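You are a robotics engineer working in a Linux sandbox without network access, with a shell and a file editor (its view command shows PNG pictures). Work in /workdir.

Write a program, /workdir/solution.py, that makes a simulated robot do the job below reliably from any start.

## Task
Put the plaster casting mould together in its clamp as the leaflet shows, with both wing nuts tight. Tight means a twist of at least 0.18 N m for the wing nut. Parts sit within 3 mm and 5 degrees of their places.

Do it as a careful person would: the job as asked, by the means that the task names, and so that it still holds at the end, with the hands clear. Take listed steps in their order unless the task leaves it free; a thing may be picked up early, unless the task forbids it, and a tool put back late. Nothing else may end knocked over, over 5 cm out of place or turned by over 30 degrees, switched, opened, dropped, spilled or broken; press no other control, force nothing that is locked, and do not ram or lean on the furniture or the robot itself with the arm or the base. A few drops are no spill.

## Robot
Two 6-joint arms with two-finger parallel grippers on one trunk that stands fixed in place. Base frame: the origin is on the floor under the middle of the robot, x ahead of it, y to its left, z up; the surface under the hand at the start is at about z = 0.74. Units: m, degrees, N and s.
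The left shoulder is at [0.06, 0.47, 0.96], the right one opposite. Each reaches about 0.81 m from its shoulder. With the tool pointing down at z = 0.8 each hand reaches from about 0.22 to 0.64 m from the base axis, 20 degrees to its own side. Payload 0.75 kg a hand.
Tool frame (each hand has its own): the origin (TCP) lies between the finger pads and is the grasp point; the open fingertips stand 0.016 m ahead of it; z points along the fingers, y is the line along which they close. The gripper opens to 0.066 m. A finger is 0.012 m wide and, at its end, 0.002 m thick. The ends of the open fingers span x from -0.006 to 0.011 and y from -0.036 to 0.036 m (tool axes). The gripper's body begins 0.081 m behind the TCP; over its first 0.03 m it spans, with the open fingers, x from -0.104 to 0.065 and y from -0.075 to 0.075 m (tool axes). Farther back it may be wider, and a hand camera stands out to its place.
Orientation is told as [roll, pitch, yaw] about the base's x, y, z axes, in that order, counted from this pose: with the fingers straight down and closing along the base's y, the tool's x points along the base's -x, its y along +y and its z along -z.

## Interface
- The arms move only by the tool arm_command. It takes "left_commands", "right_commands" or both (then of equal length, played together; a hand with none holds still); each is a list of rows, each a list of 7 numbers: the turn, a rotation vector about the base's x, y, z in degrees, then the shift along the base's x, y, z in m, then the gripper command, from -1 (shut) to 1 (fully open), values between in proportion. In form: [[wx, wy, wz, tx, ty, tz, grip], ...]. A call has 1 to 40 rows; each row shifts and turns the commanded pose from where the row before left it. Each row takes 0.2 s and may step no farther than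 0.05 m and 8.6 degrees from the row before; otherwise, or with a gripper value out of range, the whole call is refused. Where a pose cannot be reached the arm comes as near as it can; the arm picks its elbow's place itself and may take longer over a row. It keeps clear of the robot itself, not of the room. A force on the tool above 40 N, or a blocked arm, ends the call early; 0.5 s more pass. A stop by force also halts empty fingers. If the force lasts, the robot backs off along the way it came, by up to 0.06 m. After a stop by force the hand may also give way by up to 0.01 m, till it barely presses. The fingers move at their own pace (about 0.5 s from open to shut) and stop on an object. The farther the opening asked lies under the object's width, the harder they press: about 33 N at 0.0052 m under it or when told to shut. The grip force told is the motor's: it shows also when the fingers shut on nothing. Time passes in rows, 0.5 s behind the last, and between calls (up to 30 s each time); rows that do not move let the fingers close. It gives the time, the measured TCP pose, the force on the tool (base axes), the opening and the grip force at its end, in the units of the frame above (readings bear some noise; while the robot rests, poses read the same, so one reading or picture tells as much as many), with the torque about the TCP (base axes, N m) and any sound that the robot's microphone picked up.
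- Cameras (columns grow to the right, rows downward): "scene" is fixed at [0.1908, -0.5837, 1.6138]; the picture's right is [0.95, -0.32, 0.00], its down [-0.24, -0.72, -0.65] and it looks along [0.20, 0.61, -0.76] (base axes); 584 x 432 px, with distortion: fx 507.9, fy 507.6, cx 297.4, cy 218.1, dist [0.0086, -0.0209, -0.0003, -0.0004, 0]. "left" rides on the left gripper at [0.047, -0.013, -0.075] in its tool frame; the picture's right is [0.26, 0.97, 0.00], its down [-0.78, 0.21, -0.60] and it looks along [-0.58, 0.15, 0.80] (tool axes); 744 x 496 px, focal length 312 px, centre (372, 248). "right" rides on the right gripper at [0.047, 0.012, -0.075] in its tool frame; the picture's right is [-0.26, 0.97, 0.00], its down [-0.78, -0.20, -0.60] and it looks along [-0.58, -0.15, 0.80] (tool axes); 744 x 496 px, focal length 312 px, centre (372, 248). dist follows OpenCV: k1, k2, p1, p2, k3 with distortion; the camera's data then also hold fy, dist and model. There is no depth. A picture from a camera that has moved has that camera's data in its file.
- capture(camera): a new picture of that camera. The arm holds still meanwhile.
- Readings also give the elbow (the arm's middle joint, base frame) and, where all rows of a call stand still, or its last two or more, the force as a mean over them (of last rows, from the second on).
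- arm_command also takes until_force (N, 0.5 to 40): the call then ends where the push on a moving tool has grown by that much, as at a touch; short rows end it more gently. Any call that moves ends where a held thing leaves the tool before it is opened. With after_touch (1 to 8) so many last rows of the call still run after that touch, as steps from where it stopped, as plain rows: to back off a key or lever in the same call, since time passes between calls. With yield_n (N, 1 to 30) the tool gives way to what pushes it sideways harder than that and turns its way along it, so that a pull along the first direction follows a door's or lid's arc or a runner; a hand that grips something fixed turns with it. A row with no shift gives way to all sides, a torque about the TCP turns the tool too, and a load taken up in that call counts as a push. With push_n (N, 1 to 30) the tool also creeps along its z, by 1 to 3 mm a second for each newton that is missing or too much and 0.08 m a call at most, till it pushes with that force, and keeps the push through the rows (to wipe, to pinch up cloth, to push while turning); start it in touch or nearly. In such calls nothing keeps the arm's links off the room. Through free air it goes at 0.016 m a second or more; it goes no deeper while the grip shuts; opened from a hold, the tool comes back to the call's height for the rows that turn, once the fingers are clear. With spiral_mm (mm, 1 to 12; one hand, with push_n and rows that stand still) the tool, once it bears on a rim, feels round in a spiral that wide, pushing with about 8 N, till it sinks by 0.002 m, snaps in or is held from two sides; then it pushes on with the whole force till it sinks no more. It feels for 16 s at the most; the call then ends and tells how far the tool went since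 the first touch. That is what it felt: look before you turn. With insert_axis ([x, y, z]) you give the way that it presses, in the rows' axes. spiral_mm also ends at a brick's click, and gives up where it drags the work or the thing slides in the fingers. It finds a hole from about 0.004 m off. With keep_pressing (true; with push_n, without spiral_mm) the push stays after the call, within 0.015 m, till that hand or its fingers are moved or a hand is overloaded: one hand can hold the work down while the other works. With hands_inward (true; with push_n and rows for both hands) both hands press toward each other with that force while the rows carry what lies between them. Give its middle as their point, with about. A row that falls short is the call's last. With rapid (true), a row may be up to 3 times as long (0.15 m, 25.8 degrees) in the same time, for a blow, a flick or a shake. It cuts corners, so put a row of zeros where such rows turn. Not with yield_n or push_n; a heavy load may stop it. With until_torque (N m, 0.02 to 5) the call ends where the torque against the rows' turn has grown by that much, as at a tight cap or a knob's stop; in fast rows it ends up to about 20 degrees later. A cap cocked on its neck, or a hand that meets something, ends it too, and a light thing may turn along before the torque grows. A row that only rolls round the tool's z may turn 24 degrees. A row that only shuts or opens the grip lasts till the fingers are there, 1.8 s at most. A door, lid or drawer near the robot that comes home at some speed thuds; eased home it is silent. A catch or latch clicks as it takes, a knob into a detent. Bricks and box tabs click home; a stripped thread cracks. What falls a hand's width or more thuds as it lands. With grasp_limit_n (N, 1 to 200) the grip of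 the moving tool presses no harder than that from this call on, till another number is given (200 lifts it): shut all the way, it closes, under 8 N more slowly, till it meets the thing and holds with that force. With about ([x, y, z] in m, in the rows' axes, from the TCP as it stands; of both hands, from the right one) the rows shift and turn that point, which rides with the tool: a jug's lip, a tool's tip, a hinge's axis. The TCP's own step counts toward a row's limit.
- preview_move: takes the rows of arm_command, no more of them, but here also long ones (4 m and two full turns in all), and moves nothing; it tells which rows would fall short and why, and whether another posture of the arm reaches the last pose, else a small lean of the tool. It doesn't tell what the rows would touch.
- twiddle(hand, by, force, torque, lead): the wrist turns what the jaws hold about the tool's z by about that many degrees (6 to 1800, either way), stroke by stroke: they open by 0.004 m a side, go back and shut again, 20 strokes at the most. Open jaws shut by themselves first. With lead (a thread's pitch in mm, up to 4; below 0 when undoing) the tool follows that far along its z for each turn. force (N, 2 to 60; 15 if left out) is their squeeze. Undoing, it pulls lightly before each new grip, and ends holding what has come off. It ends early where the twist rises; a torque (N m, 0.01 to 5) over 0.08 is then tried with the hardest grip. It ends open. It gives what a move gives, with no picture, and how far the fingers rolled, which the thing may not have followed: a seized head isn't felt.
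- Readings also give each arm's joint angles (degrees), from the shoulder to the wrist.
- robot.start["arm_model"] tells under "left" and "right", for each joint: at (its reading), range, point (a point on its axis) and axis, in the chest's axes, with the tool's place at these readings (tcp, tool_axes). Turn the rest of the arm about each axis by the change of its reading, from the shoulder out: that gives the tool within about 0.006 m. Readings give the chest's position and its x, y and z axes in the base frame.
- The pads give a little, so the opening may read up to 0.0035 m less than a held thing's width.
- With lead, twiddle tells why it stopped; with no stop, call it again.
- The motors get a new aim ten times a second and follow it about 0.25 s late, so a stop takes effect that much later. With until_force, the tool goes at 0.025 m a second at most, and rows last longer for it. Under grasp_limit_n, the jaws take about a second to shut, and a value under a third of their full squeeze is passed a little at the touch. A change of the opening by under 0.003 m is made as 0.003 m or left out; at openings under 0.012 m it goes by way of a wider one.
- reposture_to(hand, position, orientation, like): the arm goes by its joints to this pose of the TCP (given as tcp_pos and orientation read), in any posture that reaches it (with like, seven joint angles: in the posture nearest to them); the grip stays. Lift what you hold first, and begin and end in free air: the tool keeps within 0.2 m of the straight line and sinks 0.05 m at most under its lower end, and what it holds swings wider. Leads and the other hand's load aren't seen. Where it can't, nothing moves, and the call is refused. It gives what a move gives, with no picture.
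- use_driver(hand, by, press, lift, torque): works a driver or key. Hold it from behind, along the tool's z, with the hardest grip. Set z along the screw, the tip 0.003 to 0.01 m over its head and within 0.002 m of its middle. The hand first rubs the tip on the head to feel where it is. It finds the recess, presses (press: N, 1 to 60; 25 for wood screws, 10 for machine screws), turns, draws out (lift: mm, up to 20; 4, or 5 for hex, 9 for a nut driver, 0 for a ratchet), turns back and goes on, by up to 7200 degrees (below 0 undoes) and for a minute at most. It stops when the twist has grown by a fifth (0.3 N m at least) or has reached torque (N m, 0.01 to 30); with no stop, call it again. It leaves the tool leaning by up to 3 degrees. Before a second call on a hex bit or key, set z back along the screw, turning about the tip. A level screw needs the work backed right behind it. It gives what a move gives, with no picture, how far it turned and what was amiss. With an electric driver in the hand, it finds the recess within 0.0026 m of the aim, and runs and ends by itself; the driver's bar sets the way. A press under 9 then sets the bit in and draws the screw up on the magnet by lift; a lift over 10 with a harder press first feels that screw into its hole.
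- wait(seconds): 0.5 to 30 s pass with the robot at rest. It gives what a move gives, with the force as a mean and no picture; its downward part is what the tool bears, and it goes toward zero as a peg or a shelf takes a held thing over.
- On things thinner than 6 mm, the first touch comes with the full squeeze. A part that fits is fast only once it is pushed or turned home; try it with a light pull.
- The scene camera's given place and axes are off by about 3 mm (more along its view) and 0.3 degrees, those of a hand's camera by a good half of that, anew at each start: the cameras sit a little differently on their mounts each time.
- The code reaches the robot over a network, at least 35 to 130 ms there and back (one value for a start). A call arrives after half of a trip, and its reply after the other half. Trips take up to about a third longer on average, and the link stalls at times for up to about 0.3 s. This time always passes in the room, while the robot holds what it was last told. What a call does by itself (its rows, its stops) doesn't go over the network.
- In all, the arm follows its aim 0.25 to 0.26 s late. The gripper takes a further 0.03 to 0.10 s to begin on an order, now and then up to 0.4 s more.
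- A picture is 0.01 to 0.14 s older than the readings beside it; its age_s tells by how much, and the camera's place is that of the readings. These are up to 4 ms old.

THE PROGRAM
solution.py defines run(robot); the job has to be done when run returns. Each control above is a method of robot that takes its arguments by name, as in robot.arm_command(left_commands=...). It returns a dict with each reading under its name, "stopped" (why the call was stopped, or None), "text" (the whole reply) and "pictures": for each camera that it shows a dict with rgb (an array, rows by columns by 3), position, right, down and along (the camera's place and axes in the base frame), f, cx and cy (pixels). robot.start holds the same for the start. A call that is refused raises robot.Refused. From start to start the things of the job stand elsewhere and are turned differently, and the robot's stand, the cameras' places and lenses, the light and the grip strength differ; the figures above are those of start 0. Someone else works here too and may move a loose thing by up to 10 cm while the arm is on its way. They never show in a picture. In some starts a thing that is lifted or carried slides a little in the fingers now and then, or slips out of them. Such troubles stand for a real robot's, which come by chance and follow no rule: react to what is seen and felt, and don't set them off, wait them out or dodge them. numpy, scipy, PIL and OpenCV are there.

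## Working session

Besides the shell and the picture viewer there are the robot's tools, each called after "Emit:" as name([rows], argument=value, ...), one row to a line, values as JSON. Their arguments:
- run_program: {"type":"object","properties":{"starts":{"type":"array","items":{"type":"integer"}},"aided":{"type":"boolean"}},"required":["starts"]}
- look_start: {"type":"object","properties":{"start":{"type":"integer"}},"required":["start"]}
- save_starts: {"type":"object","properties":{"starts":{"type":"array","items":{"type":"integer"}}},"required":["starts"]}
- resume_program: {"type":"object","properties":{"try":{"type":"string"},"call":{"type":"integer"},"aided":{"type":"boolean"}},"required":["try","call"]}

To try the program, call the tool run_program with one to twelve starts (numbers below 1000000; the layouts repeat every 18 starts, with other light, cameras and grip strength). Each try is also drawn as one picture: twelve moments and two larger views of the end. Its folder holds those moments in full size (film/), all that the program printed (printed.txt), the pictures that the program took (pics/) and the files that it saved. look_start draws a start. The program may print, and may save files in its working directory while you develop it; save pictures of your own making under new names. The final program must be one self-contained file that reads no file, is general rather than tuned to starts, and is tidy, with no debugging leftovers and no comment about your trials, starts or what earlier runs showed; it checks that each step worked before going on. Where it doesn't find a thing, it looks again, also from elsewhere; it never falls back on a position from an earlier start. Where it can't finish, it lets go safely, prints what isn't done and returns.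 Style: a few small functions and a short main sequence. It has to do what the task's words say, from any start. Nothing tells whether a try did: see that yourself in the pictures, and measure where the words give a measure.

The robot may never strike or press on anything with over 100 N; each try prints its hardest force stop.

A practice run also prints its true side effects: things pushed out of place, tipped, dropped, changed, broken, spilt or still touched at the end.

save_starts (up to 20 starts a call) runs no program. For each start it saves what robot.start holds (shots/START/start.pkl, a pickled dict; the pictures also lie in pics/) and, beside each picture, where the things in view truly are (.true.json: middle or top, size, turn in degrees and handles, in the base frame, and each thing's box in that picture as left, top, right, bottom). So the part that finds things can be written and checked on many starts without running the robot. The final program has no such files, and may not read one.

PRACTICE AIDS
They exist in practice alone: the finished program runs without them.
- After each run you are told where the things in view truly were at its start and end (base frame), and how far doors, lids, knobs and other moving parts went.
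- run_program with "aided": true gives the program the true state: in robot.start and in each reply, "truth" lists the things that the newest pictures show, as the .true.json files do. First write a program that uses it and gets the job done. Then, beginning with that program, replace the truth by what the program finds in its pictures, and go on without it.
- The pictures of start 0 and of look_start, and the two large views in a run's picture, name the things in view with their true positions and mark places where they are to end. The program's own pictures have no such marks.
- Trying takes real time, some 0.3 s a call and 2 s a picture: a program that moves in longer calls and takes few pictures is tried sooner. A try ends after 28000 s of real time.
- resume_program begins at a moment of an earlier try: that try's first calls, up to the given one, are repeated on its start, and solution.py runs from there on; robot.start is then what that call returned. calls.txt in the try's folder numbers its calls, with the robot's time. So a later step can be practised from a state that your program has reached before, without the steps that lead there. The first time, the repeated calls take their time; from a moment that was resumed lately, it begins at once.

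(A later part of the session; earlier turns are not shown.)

```bash
cd /workdir; cat src/p1_shapes.py src/p2_vision.py
```

```text
"""Put the casting mould together in its clamp and tighten both wing nuts.

Models of the parts are fitted to the edges in the pictures. The same fit calibrates the arms,
so every pick and every placing is steered by what the hand's camera has just seen.
Lengths are in mm and angles in degrees; heights count from the table top.
"""
from collections import namedtuple
from functools import lru_cache
from itertools import islice, product

import cv2
import numpy as np
from numpy.linalg import inv, norm
from scipy.spatial.transform import Rotation

TABLE_HEIGHT = 740
TABLE, PLASTER, PINE, TEAK, STEEL, SHADE, BLACK, ROOM = range(8)


class Trouble(Exception):
    """A step that could not be done."""


# ---------------------------------------------------------------- poses

def unit(v):
    return v / np.maximum(norm(v, axis=-1, keepdims=True), 1e-12)


def shift(x=0.0, y=0.0, z=0.0):
    T = np.eye(4)
    T[:3, 3] = x, y, z
    return T


def twist(v):
    """The pose for a shift and a rotation vector."""
    T = shift(*v[:3])
    T[:3, :3] = cv2.Rodrigues(np.radians(v[3:]))[0]
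    return T


def untwist(T):
    return np.r_[T[:3, 3], Rotation.from_matrix(T[:3, :3]).as_rotvec(degrees=True)]


def turn(axis, angle):
    return twist(np.eye(6)[3 + "xyz".index(axis)] * angle)


def bearing(v):
    return np.degrees(np.arctan2(v[1], v[0]))


def carry(T, points):
    return points @ T[:3, :3].T + T[:3, 3]


def lever(points):
    """How points move under a small twist about the origin."""
    swing = np.radians(np.cross(np.eye(3), points[..., None, :])).swapaxes(-1, -2)
    return np.concatenate([np.broadcast_to(np.eye(3), swing.shape), swing], -1)


def adjoint(T):
    """Takes a small twist in the frame T to one about the origin."""
    R = T[:3, :3]
    return np.block([[R, -lever(T[:3, 3])[:, 3:] @ R], [np.zeros((3, 3)), R]])


DOWN = turn("y", 180)


# ---------------------------------------------------------------- shapes

class Block:
    """A convex solid between two polygons, less its holes."""

    def __init__(self, low, high, stuff=None, holes=()):
        self.low, self.high = low, high = np.array(low, float), np.array(high, float)
        self.stuff, self.holes = stuff, holes
        caps = [np.cross(p, np.roll(p, -1, 0)).sum(0) for p in (low, high)]
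        normals = unit(np.vstack([np.cross(np.roll(low, -1, 0) - low, high - low), *caps]))
        on = np.vstack([low, low[0], high[0]])
        self.normals = normals * np.sign(((on - (low + high).mean(0) / 2) * normals).sum(1))[:, None]
        self.offsets = (self.normals * on).sum(1)

    def gap(self, points):
        """Roughly how far points lie outside the solid."""
        outside = (points @ self.normals.T - self.offsets).max(-1)
        return np.max([outside] + [-hole.gap(points) for hole in self.holes], 0)

    def span(self, origin, rays, grow=0.0):
        """Where rays enter and leave the solid, and the normals there."""
        slope = rays @ self.normals.T
        slope[np.abs(slope) < 1e-9] = 1e-9
        t = (self.offsets + grow - self.normals @ origin) / slope
        enter, leave = np.where(slope < 0, t, -1e4), np.where(slope > 0, t, 1e4)
        return enter.max(1), leave.min(1), self.normals[enter.argmax(1)], self.normals[leave.argmin(1)]

    def edges(self, step):
        """Rows of point, direction and, on a curved wall, the normals on either side."""
        k = len(self.low)
        pair = np.c_[self.normals[:k], np.roll(self.normals[:k], 1, 0)]
        curved = (pair[:, :3] * pair[:, 3:]).sum(1, keepdims=True) > 0.9
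        start = np.vstack([self.low, self.high, self.low])
        along = np.vstack([np.roll(self.low, -1, 0), np.roll(self.high, -1, 0), self.high]) - start
        counts = np.maximum(1, np.round(norm(along, axis=1) / step)).astype(int)
        i = np.repeat(np.arange(3 * k), counts)
        share = np.concatenate([(np.arange(n) + 0.5) / n for n in counts])[:, None]
        return np.c_[start[i] + share * along[i], unit(along)[i], np.vstack([0 * pair, 0 * pair, pair * curved])[i]]


class Shape:
    """Blocks, with points along their edges. A block of no material only marks room to keep out of."""

    def __init__(self, *blocks, step=3.0):
        self.blocks, self.step = blocks, step
        rows = [(b, np.vstack([c.edges(step) for c in (b, *b.holes)])) for b in blocks if b.stuff is not None]
        self.edges = np.vstack([e[b.gap(e[:, :3]) < 0.03] for b, e in rows])
        self.points = self.edges[:, :3]
        self.centre = (self.points.min(0) + self.points.max(0)) / 2
        self.radius = norm(self.points - self.centre, axis=1).max() + step
        (x0, y0, z0), (x1, y1, _) = self.points.min(0), self.points.max(0)
        self.sole = np.array(rect(x0, x1, y0, y1, z0))

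    def gap(self, points):
        points = points[norm(points - self.centre, axis=1) < self.radius + 30]
        return min(block.gap(points).min(initial=30) for block in self.blocks)


def clearance(shape, T, other, other_T):
    """Roughly the least distance between two shapes, up to 30 mm."""
    if norm(carry(T, shape.centre) - carry(other_T, other.centre)) > shape.radius + other.radius + 30:
        return 30
    between = inv(T) @ other_T
    return min(shape.gap(carry(between, other.points)), other.gap(carry(inv(between), shape.points)))


def rect(x0, x1, y0, y1, z):
    return [[x1, y0, z], [x1, y1, z], [x0, y1, z], [x0, y0, z]]


def box(x0, x1, y0, y1, z0, z1, stuff=BLACK, holes=()):
    return Block(rect(x0, x1, y0, y1, z0), rect(x0, x1, y0, y1, z1), stuff, holes)


def square(a, b, z0, z1, stuff=None, holes=()):
    return Block(rect(-a, a, -a, a, z0), rect(-b, b, -b, b, z1), stuff, holes)


def cone(r0, r1, z0, z1, stuff=None, holes=(), x=0, y=0, n=32):
    a = np.arange(n) * 2 * np.pi / n
    low, high = (np.c_[x + r * np.cos(a), y + r * np.sin(a), np.full(n, z)] for r, z in ((r0, z0), (r1, z1)))
    return Block(low, high, stuff, holes)


def mitred(inner, outer, z):
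    return [(outer, outer, z), (-outer, outer, z), (-inner, inner, z), (inner, inner, z)]


BOARD_TOP, FOOT_FLOOR, SIDE_HEIGHT, RECESS, COLLAR_HEIGHT, BAR_HEIGHT = 18, 14, 70, 6, 22, 12
ROD_Y, ROD_TOP = 85, 145
CAVITY = cone(22, 31, 0, SIDE_HEIGHT)
WING = np.array([(9.8, 1), (14.4, 5.4), (19.6, 11.5), (19.4, 16.3), (18.5, 18.4), (15.8, 20.3), (10.8, 18.6), (7.1, 10.7)])
SHAPES = {
    "clamp": Shape(
        box(-78, 78, -115.2, 115.2, 0, 16.7, PINE),
        Block(rect(-78, 78, -115.2, 115.2, 16.7), rect(-76.7, 76.7, -113.9, 113.9, BOARD_TOP), PINE),
        square(67.7, 67.7, BOARD_TOP, 23.5, TEAK, [square(57, 57, BOARD_TOP, 22), square(57, 58.7, 22, 23.5)]),
        *[cone(3.6, 3.6, 24.8, ROD_TOP - 0.5, STEEL, y=y, n=24) for y in (ROD_Y, -ROD_Y)],
        *[cone(7.3, 7.3, BOARD_TOP, 24.8, STEEL, y=y, n=6) for y in (ROD_Y, -ROD_Y)], step=4),
    "leaflet": Shape(
        Block(rect(0, 2, -210, 210, 0), rect(148, 150, -210, 210, 257), PLASTER),
        Block(rect(0, 200, -210, 210, 0), rect(148, 200, -210, 210, 257)), step=10),
    "foot": Shape(
        square(56, 56, 0, 19.8, PLASTER, [square(45.5, 45.5, FOOT_FLOOR, 18), square(45.5, 47.5, 18, 19.8)]),
        cone(20.8, 20.8, FOOT_FLOOR, 27, PLASTER), cone(20.8, 19, 27, 29, PLASTER)),
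    "side": Shape(
        Block(mitred(15.4, 44.8, 0), mitred(21.6, 44.8, 68.9), PLASTER, [CAVITY]),
        Block(mitred(21.6, 44.8, 68.9), mitred(21.7, 43.8, SIDE_HEIGHT), PLASTER, [CAVITY])),
    "collar": Shape(square(56, 56, 0, COLLAR_HEIGHT, PLASTER, [
        square(47.5, 45.5, 0, 2), square(45.5, 45.5, 2, RECESS), cone(30, 34, RECESS, COLLAR_HEIGHT)])),
    "bar": Shape(box(-24.9, 24.9, -103, 103, 0, BAR_HEIGHT, TEAK, [
        cone(14.9, 14.9, 0, BAR_HEIGHT), *[cone(4.6, 4.6, 0, BAR_HEIGHT, y=y, n=16) for y in (ROD_Y, -ROD_Y)]])),
    "nut": Shape(
        cone(9.6, 7.6, 0, 10.6, SHADE, [cone(4.4, 4.4, 0, 10.6, n=16)], n=24),
        *[Block(*(np.c_[np.full(len(WING), x), s * WING[:, 0], WING[:, 1]] for x in (-1.8, 1.8)), SHADE)
          for s in (1, -1)], step=2),
}
TABLE_TOP = Shape(box(-500, 1500, -1500, 1500, -50, 0, TABLE), step=1000), np.eye(4)
FOREARM_SHAPE = Shape(box(0, 190, -22, 22, -15, 15), box(190, 320, -38, 38, -22, 22), step=8)
FINGER = [(16.4, -1.6, 8.3, 0.2, 1.7), (-30, -17.7, 17.6, 4.5, 22), (-75, -29, 26.6, 8.7, 27)]


@lru_cache(None)
def fingers(width):
    """Both fingers in the tool's frame, from the tips back."""
    outlines = [[rect(x0, x1, s * (width / 2 + inner), s * (width / 2 + outer), z)
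                 for z, x0, x1, inner, outer in FINGER] for s in (1, -1)]
    return Shape(*[Block(a, b, BLACK) for finger in outlines for a, b in zip(finger, finger[1:])])


@lru_cache(None)
def gripper(width, hand):
    """The fingers with the gripper's body, its cameras and the wrist."""
    camera = -12 if hand == "left" else 12
    return Shape(*fingers(width).blocks, box(-30, 25, -76, 76, -105, -75), box(-104, -35, -22, 22, -128, -82),
                 box(25, 62, camera - 11, camera + 11, -100, -66), cone(33, 33, -215, -105, n=8), step=6)


# ---------------------------------------------------------------- what is known, and how well

STATES = 120
FIRM = np.zeros(6)


def flat(spread, angle):
    """The doubt about a thing that stands on the table."""
    return np.array([spread, spread, 0, 0, 0, angle])


def loose(spread, angle):
    return np.repeat([spread, angle], 3)


class Belief:
    """One Gaussian over the errors of all frames."""

    def __init__(self):
        self.mean, self.cov, self.used = np.zeros(STATES), np.zeros((STATES, STATES)), 0

    def claim(self):
        self.used += 6
        return slice(self.used - 6, self.used)

    def restart(self, i, doubt):
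        self.mean[i] = self.cov[i] = self.cov[:, i] = 0
        self.cov[i, i] = np.diag(np.square(doubt))


class Frame:
    """An uncertain pose, relative to a parent frame or to the table."""

    def __init__(self, belief):
        self.belief, self.i, self.anchor, self.parent = belief, belief.claim(), None, None

    def put(self, pose, doubt, parent=None):
        self.anchor, self.parent = pose, parent
        self.belief.restart(self.i, doubt)
        return self

    def drift(self, doubt, about=np.eye(4)):
        root = adjoint(about) * doubt
        self.belief.cov[self.i, self.i] += root @ root.T

    def rattle(self, play, kept=0.85):
        """Forget a share of what was learnt about a frame that has only so much play."""
        self.belief.mean[self.i] *= kept
        self.belief.cov[self.i] *= kept
        self.belief.cov[:, self.i] *= kept
        self.drift(play * np.sqrt(1 - kept ** 2))

    def local(self):
        return self.anchor @ twist(self.belief.mean[self.i])

    def pose(self):
        return self.parent.pose() @ self.local() if self.parent else self.local()

    def sway(self):
        """The frame's twist for a change of each state."""
        sway = self.parent.sway() if self.parent else np.zeros((6, STATES))
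        sway[:, self.i] += adjoint(self.pose())
        return sway


class Thing(Frame):
    def __init__(self, belief, kind):
        super().__init__(belief)
        self.kind, self.shape = kind, SHAPES.get(kind)
        self.lost, self.score, self.seat = True, None, None

    def middle(self):
        return carry(self.pose(), self.shape.centre)


# ---------------------------------------------------------------- pictures

def ramp(x, middle, width):
    return np.clip((x - middle) / width + 0.5, 0, 1)


def classify(rgb):
    """For each pixel, how much it looks like each material; the table sets the white balance."""
    log = np.log(cv2.GaussianBlur(rgb, (0, 0), 0.6) + 8)
    red, blue, light = log[..., 0] - log[..., 1], log[..., 2] - log[..., 1], log[..., 1]
    table = (red + blue < -0.14) & (red < -0.04) & (light > 3.9)
    usual = [np.median(c[table]) for c in (red, blue, light)] if table.mean() > 0.01 else (-0.14, -0.12, 5.0)
    red, blue, light = red - usual[0], blue - usual[1], light - usual[2]
    lit, green = ramp(light, -0.95, 0.4), 1 - ramp(red, 0.07, 0.07)
    wood = ramp(red - blue, 0.26, 0.16) * ramp(red, 0.12, 0.08)
    teak = np.maximum(ramp(red + 0.35 * blue, 0.33, 0.1), ramp(-light, 0.75, 0.3) * ramp(red - blue, 0.55, 0.2))
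    grey = (1 - wood) * (1 - green)
    steel = (1 - wood) * np.maximum((1 - green) * ramp(light, -0.3, 0.3), ramp(light, 0.3, 0.2))
    shade = 1 - ramp(light, -0.3, 0.3)
    return np.dstack([green * lit, grey * ramp(light, -0.5, 0.4), wood * (1 - teak) * lit,
                      wood * teak * ramp(light, -1.6, 0.4), steel, shade, (1 - lit) * (1 - wood),
                      np.full_like(lit, 0.5)]).astype(np.float32)


def camera_pose(picture):
    u, _, v = np.linalg.svd(np.array([picture["right"], picture["down"], picture["along"]]).T)
    T = shift(*(1000 * np.array(picture["position"]) - [0, 0, TABLE_HEIGHT]))
    T[:3, :3] = u @ v
    return T


def sample(image, pixels):
    pixels = pixels.astype(np.float32)
    return cv2.remap(image, pixels[..., 0], pixels[..., 1], cv2.INTER_LINEAR, borderMode=cv2.BORDER_REPLICATE)


def cast(bodies, origin, rays):
    """What each ray meets first: its distance, normal, material and body."""
    n = len(rays)
    depth = -origin[2] / np.minimum(rays[:, 2], -0.05)
    normal, who = np.tile([0.0, 0.0, 1.0], (n, 1)), np.full(n, -1)
    stuff = np.where(np.abs(origin[0] + rays[:, 0] * depth - 600) < 380, TABLE, ROOM)
    for k, (shape, T) in enumerate(bodies):
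        start, local = carry(inv(T), origin), rays @ T[:3, :3]
        near = np.flatnonzero(norm(np.cross(shape.centre - start, local), axis=1) < shape.radius)
        for block in (b for b in shape.blocks if len(near) and b.stuff is not None):
            enter, leave, facing, _ = block.span(start, local[near])
            hit = (0 < enter) & (enter < np.minimum(leave, depth[near]))
            i, enter, leave, facing = near[hit], enter[hit], leave[hit], facing[hit]
            spans = [hole.span(start, local[i], 0.02) for hole in block.holes]
            for into, out, _, wall in spans + spans[-2::-1]:
                through = (into <= enter) & (enter < out)
                enter[through], facing[through] = out[through], -wall[through]
            hit = enter < np.minimum(leave, depth[i])
            i = i[hit]
            depth[i], normal[i], stuff[i], who[i] = enter[hit], facing[hit] @ T[:3, :3].T, block.stuff, k
    stuff[(stuff == SHADE) & (normal[:, 2] > 0.7)] = STEEL
    return depth, normal, stuff, who


class View:
    """A picture with its camera and the things that may show in it."""

    def __init__(self, picture, camera, things):
        self.camera, self.things = camera, things
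        self.rgb = picture["rgb"].astype(np.float32)
        self.stuff = classify(self.rgb)
        self.blurred = lru_cache(None)(lambda blur: cv2.GaussianBlur(self.stuff, (0, 0), blur / 2.5))
        self.size = np.array(self.rgb.shape[1::-1])
        self.focal = np.array([picture["f"], picture.get("fy", picture["f"])])
        self.centre, self.dist = np.array([picture["cx"], picture["cy"]]), picture.get("dist", np.zeros(5))

    def known(self):
        return [thing for thing in self.things if thing.anchor is not None]

    def bodies(self):
        return [(thing.shape, thing.pose()) for thing in self.known()]

    def project(self, points):
        local = carry(inv(self.camera.pose()), points)
        xy = local[..., :2] / np.maximum(local[..., 2:], 1)
        r2 = np.minimum((xy * xy).sum(-1, keepdims=True), 1.5)
        return self.centre + self.focal * xy * (1 + self.dist[0] * r2 + self.dist[1] * r2 * r2)

    def rays(self, pixels):
        return unit(np.c_[(pixels - self.centre) / self.focal, np.ones(len(pixels))]) @ self.camera.pose()[:3, :3].T

    def contains(self, pixels):
        return ((pixels > 3) & (pixels < self.size - 4)).all(-1)

    def at(self, pixels):
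        x, y = np.moveaxis(np.clip(pixels.round().astype(int), 0, self.size - 1), -1, 0)
        return y, x


class Outline:
    """The edges of a thing that a view should show, with the materials on either side."""

    def __init__(self, view, thing, most=400):
        T, eye = thing.pose(), view.camera.pose()[:3, 3]
        edges = thing.shape.edges
        local = edges[:, :3] - carry(inv(T), eye)
        edges = edges[(edges[:, 6:9] * local).sum(1) * (edges[:, 9:] * local).sum(1) <= 0]
        edges = edges[view.contains(view.project(carry(T, edges[:, :3])))]
        stride = 1 + len(edges) // (3 * most)
        edges = edges[::stride]
        points, along = carry(T, edges[:, :3]), edges[:, 3:6] @ T[:3, :3].T
        distance, rays = norm(points - eye, axis=1), unit(points - eye)
        across, pixel = unit(np.cross(along, rays)), 1 / view.focal[0]
        beside = unit(rays + np.stack([-across, across]) * pixel)
        met = cast(view.bodies(), eye, beside.reshape(-1, 3))
        depth, normal, stuff, who = (m.reshape(2, len(points), *m.shape[1:]) for m in met)
        off = ((eye + beside * depth[..., None] - points) * normal).sum(-1)
        slack, curved = 2 + 6 * pixel * distance, edges[:, 6:].any(1)
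        on = (np.abs(off) < 0.1 + (0.3 + 3 * curved) * pixel * distance) & (np.abs(depth - distance) < slack * (1 + 2 * curved))
        crease = on.all(0) & (((normal[1] - normal[0]) * across).sum(1) < 0)
        step = ((normal[0] * normal[1]).sum(1) < 0.85) | (np.abs(depth[0] - depth[1]) > 2 + slack)
        shows = ((on & (who == view.known().index(thing))).any(0) & (on | (depth > distance)).all(0)
                 & ((stuff[0] != stuff[1]) | (step & ~crease & (stuff[0] != BLACK))))
        self.view, self.thing, self.points, self.sides = view, thing, points[shows], stuff[:, shows]
        self.lengths = stride * thing.shape.step * norm(np.cross(along, rays), axis=1)[shows]
        self.rise = (normal[1, :, 2] - normal[0, :, 2])[shows]
        self.pixels = view.project(self.points)
        self.motion = np.stack([view.project(self.points + e / 100) - self.pixels for e in np.eye(3)], -1) * 100
        tangent, outward = (np.einsum("nij,nj->ni", self.motion, v[shows]) for v in (along, across))
        self.normals = unit(outward - unit(tangent) * (unit(tangent) * outward).sum(1, keepdims=True))
        self.contour = (self.sides[0] != self.sides[1]) & (self.sides != ROOM).all(0)

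    def jacobian(self):
        return self.motion @ lever(self.points) @ (self.thing.sway() - self.view.camera.sway())

    def match(self, reach):
        """How far along its normal each edge really lies, and how sure that is."""
        if not len(self.points):
            return np.zeros(0), np.zeros(0)
        t = np.arange(-2 * int(2.5 * reach + 4), 2 * int(2.5 * reach + 4) + 1) / 2
        line = self.pixels[:, None] + self.normals[:, None] * t[:, None]
        tangent = (self.normals[:, ::-1] * [1, -1])[:, None]
        colour = sum(sample(self.view.rgb, line + s * tangent) for s in (-1.2, 0, 1.2)) / 3
        change = np.roll(colour, -2, 1) - np.roll(colour, 2, 1)
        strength, stuff, k = norm(change, axis=2) / 1.73, sample(self.view.stuff, line), np.arange(len(line))
        sure = strength ** 2 / (strength ** 2 + 64) * (strength + 30) / (strength + 60)
        for side, roll in zip(self.sides, (4, -4)):
            black = stuff[..., BLACK] * ~np.isin(side, (BLACK, SHADE))[:, None]
            sure *= np.roll((0.05 + stuff[k, :, side]) * (1 - 0.9 * black), roll, 1)
        shaded = (self.sides[0] == self.sides[1]) & (np.abs(self.rise) > 0.5)
        shaded_wrongly = shaded[:, None] & (change.sum(2) * self.rise[:, None] < 0)
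        peak = (strength >= np.roll(strength, 1, 1)) & (strength > np.roll(strength, -1, 1)) & (np.abs(t) < t[-1] - 2)
        sure *= peak * np.where(shaded_wrongly, 0.1, 1)
        j = (sure * np.exp(-0.5 * (t / reach) ** 2)).argmax(1).clip(1, len(t) - 2)
        a, b, c = (strength[k, j + d] for d in (-1, 0, 1))
        return t[j] + np.clip(0.25 * (a - c) / np.minimum(a - 2 * b + c, -1e-6), -0.5, 0.5), sure[k, j]

    def contrast(self, moves, blur):
        """For each trial move of the pixels, how well the contour parts the right materials."""
        stuff = self.view.blurred(blur)
        (a, b), normals = self.sides[:, self.contour], self.normals[self.contour]
        pixels = (self.pixels + moves)[:, self.contour]
        before, behind = self.view.at(pixels - blur * normals), self.view.at(pixels + blur * normals)
        right, wrong = (stuff[(*before, i)] * stuff[(*behind, j)] for i, j in ((a, b), (b, a)))
        return (right - wrong).sum(1) / (len(a) + 10)


def lock_on(view, thing, cov):
    """Move the states, within the doubt cov, till the thing's contour lies on its picture."""
    random, belief = np.random.default_rng(0), thing.belief
    values, vectors = np.linalg.eigh(cov)
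    root = vectors * np.sqrt(np.maximum(values, 0))
    for _ in range(8):
        outline = Outline(view, thing, 100)
        if outline.contour.sum() < 10:
            return
        jacobian = outline.jacobian()
        spread = np.sqrt(np.square(np.einsum("ni,nij->nj", outline.normals, jacobian) @ root).sum(1).mean())
        if spread < 1.5:
            return
        trials = random.normal(size=(1000, STATES)) @ root.T
        moves = (trials @ jacobian.reshape(-1, STATES).T).reshape(len(trials), -1, 2)
        best = np.argsort(-outline.contrast(moves, int(np.clip(spread / 2, 1, 12))))[:10]
        belief.mean += trials[best].mean(0)
        root = root * 0.55


def refine(view, thing, mean, cov, reaches=(4, 3, 2, 1.5, 1.2)):
    """Fit the states to the thing's edges and to what was believed before; gives the doubt that is left."""
    for reach in reaches:
        outline = Outline(view, thing)
        offset, sure = outline.match(reach)
        weight = sure * (sure > 0.1) / (1 + (offset / (0.6 * reach)) ** 2) ** 2
        weight *= 4 / max(1, weight.sum() / 50)
        slope = np.einsum("ni,nij->nj", outline.normals, outline.jacobian())
        left = np.linalg.solve(np.eye(STATES) + cov @ slope.T @ (slope * weight[:, None]), cov)
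        thing.belief.mean = mean + left @ slope.T @ (weight * (offset + slope @ (thing.belief.mean - mean)))
    return (left + left.T) / 2


def agreement(view, thing, share=0.25):
    """From 0 to 1, how well the picture bears out a thing's pose; None if under that share of it shows."""
    outline = Outline(view, thing)
    beside = [view.stuff[(*view.at(outline.pixels + s * outline.normals), BLACK)] for s in (-3, 3)]
    clear = np.minimum(*beside) < 0.5
    for counts in [outline.contour & clear] + [clear] * (thing.parent is not None):
        if counts.sum() >= 15 and outline.lengths[counts].sum() >= share * 4 * thing.shape.radius:
            break
    else:
        return None
    offset, sure = outline.match(1.5)
    tolerance = 1 + 0.5 * view.focal[0] / norm(thing.middle() - view.camera.pose()[:3, 3])
    edges = (ramp(sure, 0.15, 0.2) * (np.abs(offset) < tolerance))[counts].mean()
    pixels = np.random.default_rng(0).uniform(outline.pixels.min(0), outline.pixels.max(0), (800, 2))
    _, _, expected, who = cast(view.bodies(), view.camera.pose()[:3, 3], view.rays(pixels))
    inside = (who == view.known().index(thing)) & (expected != SHADE) & (expected != STEEL)
    bare = view.stuff[(*view.at(pixels[inside]), TABLE)].sum() / (inside.sum() + 20)
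    return edges * max(0, 1 - 3 * max(0, bare - 0.04))


TRUSTED = 0.5


def measure(view, thing):
    """Learn from a thing's edges, unless they disagree with the picture; gives the agreement."""
    belief = thing.belief
    if agreement(view, thing, share=0.1) is None:
        return None
    mean = belief.mean.copy()
    lock_on(view, thing, belief.cov)
    left = refine(view, thing, mean, belief.cov)
    score = agreement(view, thing)
    if (score or 0) >= TRUSTED:
        belief.cov = left
    else:
        belief.mean = mean
    return score


def measure_from(view, thing, poses, doubt):
    """Measure a thing from the one of several poses, in its parent's frame, that leads to the best agreement."""
    belief, tried = thing.belief, []
    mean, cov = belief.mean, belief.cov
    for T in poses:
        belief.mean, belief.cov = mean.copy(), cov.copy()
        tried.append((measure(view, thing.put(T, doubt, thing.parent)), T, belief.mean, belief.cov))
    thing.score, thing.anchor, belief.mean, belief.cov = max(tried, key=lambda t: max(t[0] or 0, TRUSTED - 0.01))


WORK_AREA = np.array([(220, -700), (820, 750)])
SYMMETRY = {"clamp": 180, "leaflet": 360, "foot": 90, "side": 360, "collar": 90, "bar": 180, "nut": 180}


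def unexplained(view, shape):
    """Spots on the table where a shape's material shows and no known thing does, with their areas."""
    eye, shows = view.camera.pose()[:3, 3], view.stuff[..., shape.blocks[0].stuff] > 0.5
    if shape is SHAPES["nut"]:
        _, blobs, stats, _ = cv2.connectedComponentsWithStats(shows.astype(np.uint8))
        shows &= stats[blobs, cv2.CC_STAT_AREA] < (50 * view.focal[0] / eye[2]) ** 2
    pixels = 2 * np.argwhere(shows[::2, ::2])[:, ::-1]
    rays = view.rays(pixels)
    distance = (shape.centre[2] - eye[2]) / np.minimum(rays[:, 2], -0.01)
    spots, areas = eye[:2] + rays[:, :2] * distance[:, None], (2 * distance / view.focal[0]) ** 2
    keep = np.flatnonzero(((spots > WORK_AREA[0]) & (spots < WORK_AREA[1])).all(1))
    keep = keep[cast(view.bodies(), eye, rays[keep])[3] < 0]
    return spots[keep], areas[keep]


def guesses(view, thing):
    """Likely poses of a thing on the table, the best first."""
    shape, eye = thing.shape, view.camera.pose()[:3, 3]
    cell = np.clip(1.2 * shape.radius, 40, 100)
    spots, areas = unexplained(view, shape)
    cells, index = np.unique(spots // cell, axis=0, return_inverse=True)
    steps = np.linspace(-0.6 * cell, 0.6 * cell, 25)
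    grid = np.array([(x, y, 0) for x in steps for y in steps])
    yaws = range(-18, 19, 3) if thing.kind in ("clamp", "leaflet") else range(0, SYMMETRY[thing.kind], 10)
    found = []
    for middle in (cells[np.bincount(index.ravel(), areas, len(cells)) > 0.04 * cell ** 2] + 0.5) * cell:
        blur = int(np.clip(0.06 * cell * view.focal[0] / norm(np.r_[middle, 0] - eye), 1, 12))
        for yaw in yaws:
            T = shift(*middle) @ turn("z", yaw) @ shift(*-shape.centre[:2])
            outline = Outline(view, thing.put(T, FIRM), 60)
            scores = outline.contrast(np.einsum("nij,gj->gni", outline.motion, grid), blur)
            found.append((scores.max(), shift(*grid[scores.argmax()]) @ T))
    thing.anchor, kept = None, []
    for score, T in sorted(found, key=lambda f: -f[0]):
        if score > 0.2 and sum(norm(carry(T, shape.centre) - carry(K, shape.centre)) < cell / 3 for K in kept) < 3:
            kept.append(T)
    return kept[:24]


def try_pose(view, thing, T):
    """Fit a thing alone, from a guess; gives how well it agrees, and its pose."""
    belief = thing.belief
    thing.put(T, flat(0.1 * thing.shape.radius, 6))
    own = np.zeros((STATES, STATES))
    own[thing.i, thing.i] = belief.cov[thing.i, thing.i]
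    mean = belief.mean.copy()
    lock_on(view, thing, own / 4)
    refine(view, thing, mean, own, (3, 2, 1.2))
    score, T = agreement(view, thing, share=0.5) or 0, thing.pose()
    thing.anchor = None
    return score, T


def apart(shape, T, other, other_T):
    return clearance(shape, T, other, other_T) > -3 and norm(carry(T, shape.centre) - carry(other_T, other.centre)) > 18


def search(view, things):
    """Find lost things of one kind on the table; those that stay lost keep the place where they were."""
    if not things:
        return
    first, before = things[0], [(t, None if t.anchor is None else t.pose()) for t in things]
    for thing in things:
        thing.put(None, FIRM)
    needed = 0.55 if first.kind in ("clamp", "leaflet") else 0.75
    for score, T in sorted((try_pose(view, first, T) for T in guesses(view, first)), key=lambda f: -f[0]):
        if before and score > needed and all(apart(first.shape, T, *body) for body in view.bodies()):
            before.sort(key=lambda b: 150 if b[1] is None else norm((b[1] - T)[:3, 3]))
            thing = before.pop(0)[0].put(T, flat(20, 4))
            thing.lost, thing.score = False, score if first.kind == "leaflet" else measure(view, thing)
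    for thing, T in before:
        thing.put(T, flat(6, 4))
```

```bash
cd /workdir; cat src/p3_arm.py src/p4_cell.py
```

```text
# ---------------------------------------------------------------- the arms

SHOULDER = {"left": np.array([60, 470, 220]), "right": np.array([60, -470, 220])}
SIGNS = {"left": np.array([-1, 1, 1, -1, 1, -1]), "right": np.ones(6)}
LINKS = [(0, 0, 0), (0, 0, 0), (60, 0, 300), (300, 0, 0), (0, 0, 0), (0, 0, 0)]
JOINT_AXES = "zyyxyx"
UPPER_ARM, FOREARM, HAND, REACH = np.hypot(60, 300), 300, 199.7, 603
LIMITS = np.array([(-120, -80, 20, -165, 12, -165), (120, 68, 165, 165, 120, 165)])
STOPS = np.array([(-175, -104, 18, -174, 5, -174), (175, 69.8, 177, 174, 125.5, 174)])
FRICTION = np.array([0.2, 0.6, 0.15, 0, 0, 0])
WIDEST, TIP = 66, np.array([3.4, 0, 16])
LEVEL = np.array([1, 1, 0.35])


def links(hand, q):
    """The frames of the six joints and of the tool."""
    frames = [shift(*SHOULDER[hand])]
    for link, axis, angle in zip(LINKS, JOINT_AXES, SIGNS[hand] * q - [0, 0, 90, 0, 0, 0]):
        frames.append(frames[-1] @ shift(*link) @ turn(axis, angle))
    return frames[1:] + [frames[-1] @ turn("y", 90) @ shift(z=HAND)]


def wrist(hand, T):
    return T[..., :3, 3] - HAND * T[..., :3, 2] - SHOULDER[hand]


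def joints(hand, T):
    """The joint angles for one tool pose or for many."""
    w = wrist(hand, T)
    d = np.minimum(norm(w, axis=-1), UPPER_ARM + FOREARM - 0.5)
    swing, rise = np.arctan2(w[..., 1], w[..., 0]), np.arctan2(w[..., 2], norm(w[..., :2], axis=-1))
    upper, lower = (np.arccos((a * a + d * d - b * b) / (2 * a * d)) for a, b in ((UPPER_ARM, FOREARM), (FOREARM, UPPER_ARM)))
    shoulder, pitch = np.arctan2(300, 60) - rise - upper, lower - rise
    x = np.stack([np.cos(swing) * np.cos(pitch), np.sin(swing) * np.cos(pitch), -np.sin(pitch)], -1)
    y = np.stack([-np.sin(swing), np.cos(swing), 0 * swing], -1)
    M = np.stack([x, y, np.cross(x, y)], -2) @ T[..., :3, :3]
    angles = [swing, shoulder, pitch + np.pi / 2 - shoulder, np.arctan2(M[..., 1, 2], -M[..., 2, 2]),
              np.arccos(M[..., 0, 2].clip(-1, 1)), np.arctan2(M[..., 0, 1], -M[..., 0, 0])]
    return SIGNS[hand] * np.degrees(np.stack(angles, -1))


def between(A, B, steps):
    """Poses along the straight way from A to B."""
    return [A @ twist(untwist(inv(A) @ B) * (k + 1) / steps) for k in range(steps)]


class Linkage(Frame):
    """Where the joint readings put the tool; its states are the errors of those readings."""

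    def __init__(self, belief, hand):
        super().__init__(belief)
        self.hand, self.q = hand, None
        belief.restart(self.i, np.array([1, 1, 2, 2, 2, 2.5]))

    def frames(self):
        return links(self.hand, self.q + self.belief.mean[self.i])

    def pose(self):
        return self.frames()[-1]

    def sway(self):
        sway = np.zeros((6, STATES))
        columns = [adjoint(T)[:, 3 + "xyz".index(axis)] for T, axis in zip(self.frames(), JOINT_AXES)]
        sway[:, self.i] = np.array(columns).T * SIGNS[self.hand]
        return sway


class Arm:
    """Moves one tool to true poses, making up for friction and for the errors of the readings."""

    def __init__(self, robot, belief, hand):
        self.robot, self.hand, self.load = robot, hand, None
        self.linkage = Linkage(belief, hand)
        self.tool = Frame(belief).put(np.eye(4), FIRM, self.linkage)
        self.fingers = Thing(belief, "fingers").put(np.eye(4), FIRM, self.tool)
        self.read(robot.start)
        self.mount = inv(links(hand, self.linkage.q)[-1]) @ camera_pose(robot.start["pictures"][hand])
        self.camera = Frame(belief).put(self.mount, loose(1.8, 0.2), self.tool)
        self.command, self.heading, self.opening, self.in_step = self.linkage.q, np.zeros(6), WIDEST, False
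        self.seen_at = np.zeros(6)

    def read(self, reply):
        T = shift(*(1000 * np.array(reply[self.hand + "_tcp_pos"]) - [0, 0, TABLE_HEIGHT]))
        roll, pitch, yaw = reply[self.hand + "_orientation"]
        self.linkage.q = joints(self.hand, T @ turn("z", yaw) @ turn("y", pitch) @ turn("x", roll) @ DOWN)
        self.width, self.reply = 1000 * reply[self.hand + "_gripper_width"], reply
        self.fingers.shape = fingers(round(self.width, 1))

    def aim(self, T):
        """The joint readings at which the tool truly is at T."""
        return joints(self.hand, T @ inv(self.tool.local())) - self.linkage.belief.mean[self.linkage.i]

    def true(self, q):
        return links(self.hand, q + self.linkage.belief.mean[self.linkage.i])[-1] @ self.tool.local()

    def reaches(self, T):
        q = self.aim(T)
        return (norm(wrist(self.hand, T), axis=-1) <= REACH + 0.5) & ((q > LIMITS[0]) & (q < LIMITS[1])).all(-1)

    def body(self, T, opening):
        """The hand at T and the forearm behind it, as shapes with their poses."""
        return [(gripper(round(opening), self.hand), T), (FOREARM_SHAPE, links(self.hand, joints(self.hand, T))[2])]

    def viewpoint(self, point, distance, tilt, roll=0, swing=0):
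        """The tool pose from which the camera sees a point, clear of the fingers."""
        return (shift(*point) @ turn("z", swing + bearing(point - SHOULDER[self.hand])) @ turn("y", -tilt)
                @ turn("z", roll) @ DOWN @ shift(*-carry(self.mount, distance * unit(np.array([0, -0.4, 1])))))

    def within_reach(self, T):
        """T, drawn level toward the shoulder as far as needed."""
        w = wrist(self.hand, T)
        excess = max(0, norm(w[:2]) - np.sqrt(max(0, (REACH - 2) ** 2 - w[2] ** 2)))
        return shift(*(-excess * unit(w[:2]))) @ T

    def rows(self, goal, pace):
        """Rows that take the command to the joint angles goal."""
        for count in range(1, 400):
            poses = [links(self.hand, q)[-1] for q in np.linspace(self.command, goal, count + 1)]
            steps = np.array([np.r_[untwist(B @ inv(A))[3:], (B - A)[:3, 3] / 1000] for A, B in zip(poses, poses[1:])])
            roll_only = np.allclose(goal[:5], self.command[:5])
            if (norm(steps[:, :3], axis=1).max() <= pace * (23 if roll_only else 8.4)
                    and norm(steps[:, 3:], axis=1).max() <= pace * 0.048):
                break
        self.command = goal
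        return [[*map(float, step), self.opening * 2 / WIDEST - 1] for step in steps]

    def send(self, rows, **options):
        for k in range(0, len(rows), 40):
            self.read(self.robot.arm_command(**{self.hand + "_commands": rows[k:k + 40]}, **options))
            if self.reply["stopped"] or "push_n" in options or np.abs(self.command - self.linkage.q).max() > 8 and k + 40 >= len(rows):
                self.command, self.heading, self.in_step = self.linkage.q, np.zeros(6), False
                return False
        return True

    def follow(self, path, pace=0.8):
        """Pass through a list of joint readings; a joint that turns back first takes up its friction."""
        rows, at = [], self.linkage.q
        sag = self.command - at - FRICTION * self.heading
        for q in path:
            self.heading = np.where(np.abs(q - at) > 0.08, np.sign(q - at), self.heading)
            rows += self.rows((q + sag + FRICTION * self.heading).clip(*STOPS), pace)
            at = q
        return self.send(rows)

    def slide(self, *goals):
        """Go straight from pose to pose; a push that the hand exerts is kept."""
        poses = [self.tool.pose(), *goals]
        return self.follow([self.aim(T) for A, B in zip(poses, goals) for T in between(A, B, int(1 + norm((B - A)[:3, 3]) // 8))])

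    def miss(self, goal, points):
        """How far points of the tool are from where goal has them; height counts less."""
        return (carry(goal, points) - carry(self.tool.pose(), points)) * LEVEL

    def correct(self, goal, points):
        """One step toward goal; the wrist does the fine part."""
        step = self.aim(goal) - self.linkage.q
        step[:3] *= np.abs(step[:3]) > (0.25, 0.15, 0.4)
        slope = lever(carry(self.tool.pose(), points)) @ self.linkage.sway()[:, self.linkage.i]
        slope = (slope * LEVEL[:, None]).reshape(-1, 6)
        left, own = self.miss(goal, points).ravel() - slope @ step, slope[:, 3:]
        step[3:] += np.linalg.solve(own.T @ own + 0.2 * len(points) * np.eye(3), own.T @ left).clip(-1.5, 1.5)
        self.follow([self.linkage.q + step * [1, 1, 1, 0.75, 0.75, 0.75]])

    def settle(self, goal, points, tolerance):
        """Go straight to a pose and correct till the points are in place; the tolerance widens as it goes."""
        self.slide(goal)
        for k in range(12):
            if norm(self.miss(goal, points), axis=1).max() < tolerance * (1 + k / 12):
                return
            self.correct(goal, points)

    def grip(self, opening):
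        self.opening = float(opening)
        self.send(self.rows(self.command, 1) * 2)

    def synchronise(self):
        """In free air, make the robot's commanded pose known again after a stop."""
        if not self.in_step:
            self.command, self.heading, self.in_step = self.linkage.q, np.zeros(6), True
            self.read(self.robot.reposture_to(
                hand=self.hand, position=self.reply[self.hand + "_tcp_pos"], orientation=self.reply[self.hand + "_orientation"],
                like=self.reply[self.hand + "_joint angles"]))


# ---------------------------------------------------------------- looking and moving about

KINDS = ["clamp", "leaflet", "foot", "collar", "bar", "side", "side", "side", "side", "nut", "nut"]
PARKED = np.array([65, -20, 105, 0, 95, 0])
PLAY = {"foot": flat(0.7, 0.5), "side": flat(0.4, 0.4), "collar": flat(0.5, 0.4),
        "bar": np.array([0.7, 0.7, 0.2, 0.2, 0.2, 0.4]), "nut": np.array([0.15, 0.15, 0.4, 0.2, 0.2, 6])}
SLIP = np.array([1, 0.3, 1, 1, 1.5, 1])


class Cell:
    """The robot and everything that it knows of its table."""

    def __init__(self, robot):
        self.robot, self.belief = robot, Belief()
        self.things = [Thing(self.belief, kind) for kind in KINDS]
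        self.clamp, self.foot, self.parts = self.things[0], self.things[2], self.things[2:]
        self.margin, self.reserved = 5, []
        self.arms = [Arm(robot, self.belief, hand) for hand in SHOULDER]
        self.scene = Frame(self.belief).put(camera_pose(robot.start["pictures"]["scene"]), loose(3, 0.3))

    def capture(self, arm):
        if arm is None:
            return View(self.robot.capture(camera="scene")["pictures"]["scene"], self.scene, self.things)
        picture = self.robot.capture(camera=arm.hand)["pictures"][arm.hand]
        arm.linkage.q = joints(arm.hand, camera_pose(picture) @ inv(arm.mount))
        if np.abs(arm.linkage.q - arm.seen_at).max() > 0.05:
            arm.tool.put(np.eye(4), loose(0.7, 0.15), arm.linkage)
            arm.linkage.drift(np.full(6, 0.06))
        arm.seen_at = arm.linkage.q
        return View(picture, arm.camera, self.things + [a.fingers for a in self.arms])

    def other(self, arm):
        return self.arms[arm is self.arms[0]]

    def look(self, arm=None, seek=()):
        """Take a picture and bring what is known up to date; search it for lost things of the kinds in seek."""
        view = self.capture(arm)
        if arm and not arm.load:
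            measure(view, arm.fingers)
        for thing in sorted(view.known(), key=lambda t: t.parent is not None and not t.seat):
            if thing.kind in ("leaflet", "fingers"):
                continue
            if thing.seat:
                thing.rattle(PLAY[thing.kind])
            elif thing.parent is None and thing is not self.clamp:
                thing.drift(flat(1.5, 1.5))
            thing.score = measure(view, thing)
            if thing.seat and thing.kind == "nut" and arm and (thing.score or 1) < 0.7:
                measure_from(view, thing, [thing.local() @ turn("z", a) for a in range(0, 180, 15)], PLAY["nut"])
            if thing.score is not None and thing.parent is None and thing is not self.clamp:
                thing.lost = thing.score < TRUSTED
        moved = {t.kind for t in self.things if t.lost and t.score is not None}
        for kind in sorted(moved | set(seek), key=KINDS.index):
            search(view, [t for t in self.things if t.kind == kind and t.lost])
        return view

    def obstacles(self, but=()):
        held = [arm.load for arm in self.arms]
        return self.reserved + [(t.shape, t.pose()) for t in self.things
                                if t.anchor is not None and t not in held and t not in but]

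    def room(self, arm, T, obstacles):
        """The least distance of the hand, with what it holds, from the obstacles."""
        moving = arm.body(T, max(arm.width, arm.opening))
        if arm.load:
            moving.append((arm.load.shape, T @ arm.load.local()))
        return min(clearance(*body, *obstacle) for body in moving for obstacle in obstacles + [TABLE_TOP])

    def way(self, arm, goal, level):
        """Joint readings that lead up to a level, across and down to goal."""
        legs = []
        for T in (arm.tool.pose(), goal):
            rise = max(0, level - T[2, 3])
            legs.append([arm.aim(T)] + [arm.aim(arm.within_reach(shift(z=z) @ T)).clip(*STOPS)
                                        for z in np.linspace(0, rise, 2 + int(rise // 25))[1:] if rise])
        a, b = legs[0][-1], legs[1][-1]
        count = 2 + int((np.abs(b - a) / [3.5, 3.5, 5, 7, 7, 7]).max())
        return legs[0][1:] + list(np.linspace(a, b, count))[1:] + legs[1][-2::-1]

    def travel(self, arm, goal, margin=22):
        """Go to a pose by the lowest way that is clear."""
        arm.synchronise()
        other = self.other(arm)
        obstacles, ends = self.obstacles() + other.body(other.tool.pose(), other.opening), [arm.tool.pose(), goal]
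        tight = [self.room(arm, T, obstacles) - 2 for T in ends]

        def spare(q):
            T = arm.true(q)
            needed = min(margin, *(room + 0.12 * norm(untwist(inv(E) @ T)) for room, E in zip(tight, ends)))
            return self.room(arm, T, obstacles) - needed

        for level in (0, 90, 130, 170, 210, 250, 290, 340):
            path = self.way(arm, goal, level)
            if all(spare(q) >= 0 for q in path):
                break
        else:
            print("NO CLEAR WAY", arm.hand, tight, [round(spare(q)) for q in path])
        if not arm.follow(path, 0.65 if arm.load else 0.9):
            raise Trouble("the arm was stopped on its way")

    def park(self, but=None):
        for arm in self.arms:
            if arm is not but and np.abs(arm.linkage.q - PARKED).max() > 5:
                self.travel(arm, arm.true(PARKED))

    def look_at(self, arm, point, distance, roll=0, tilt=0, seek=()):
        """Look at a point from above, or as nearly so as the arm reaches."""
        self.park(but=arm)
        for lean in range(tilt, 70, 5):
            T = arm.viewpoint(point, distance, lean, roll)
            if arm.reaches(T) and self.room(arm, T, self.obstacles()) > 25:
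                self.travel(arm, T)
                return self.look(arm, seek)
        return None

    def watch(self, arm, thing, pose, tools):
        """Bring the other hand's camera to where it best sees a thing at a pose while arm works at these tool poses."""
        watcher, points = self.other(arm), carry(pose, thing.shape.points[::7])
        obstacles = self.obstacles(but=[thing]) + [body for T in tools for body in arm.body(T, arm.opening)]
        best, watcher.opening = (np.inf, None), WIDEST
        for distance, tilt, swing in product((230, 270, 320, 380), (25, 40, 55), (-30, -15, 0, 15, 30)):
            T = watcher.viewpoint(carry(pose, thing.shape.centre) * [1, 1, 0.8], distance, tilt, swing=swing)
            cost = distance / 100 + ((tilt - 40) / 25) ** 2 + (swing / 50) ** 2
            if cost < best[0] and watcher.reaches(T) and self.room(watcher, T, obstacles) > 28:
                eye = (T @ watcher.mount)[:3, 3]
                hidden = cast(obstacles, eye, unit(points - eye))[0] < norm(points - eye, axis=1) - 2
                best = min(best, (cost + 4 * hidden.mean(), T), key=lambda b: b[0])
        if best[1] is not None:
            self.travel(watcher, best[1])

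    def nearest_arm(self, point):
        return min(self.arms, key=lambda arm: norm(SHOULDER[arm.hand] - point))

    def find(self, things):
        """Look for lost things: with the scene camera, then with the hands all over the table."""
        kinds = {thing.kind for thing in things}
        spots = [thing.middle() for thing in things if thing.lost and thing.anchor is not None]
        spots += [np.array([x, y, 0]) for y in (-150, -400, 100, 350, 550) for x in (400, 620)]
        if any(thing.lost for thing in things):
            self.park()
            self.look(seek=kinds)
        for spot in spots:
            if any(thing.lost for thing in things):
                self.look_at(self.nearest_arm(spot), spot, 330, seek=kinds)

    def survey(self):
        """Find the clamp, calibrate both arms on it, and find the parts."""
        self.park()
        self.look(seek=KINDS)
        self.find([self.clamp])
        if self.clamp.lost:
            raise Trouble("the clamp was not found")
        for arm in self.arms:
            good = 0
            for distance, roll, tilt in ((380, 0, 0), (320, 50, 0), (300, -50, 20), (350, 90, 0), (330, -20, 10)):
                if good < 3 and self.look_at(arm, self.clamp.pose()[:3, 3], distance, roll, tilt, seek=KINDS):
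                    good += (self.clamp.score or 0) >= TRUSTED
        self.find(self.parts)
```

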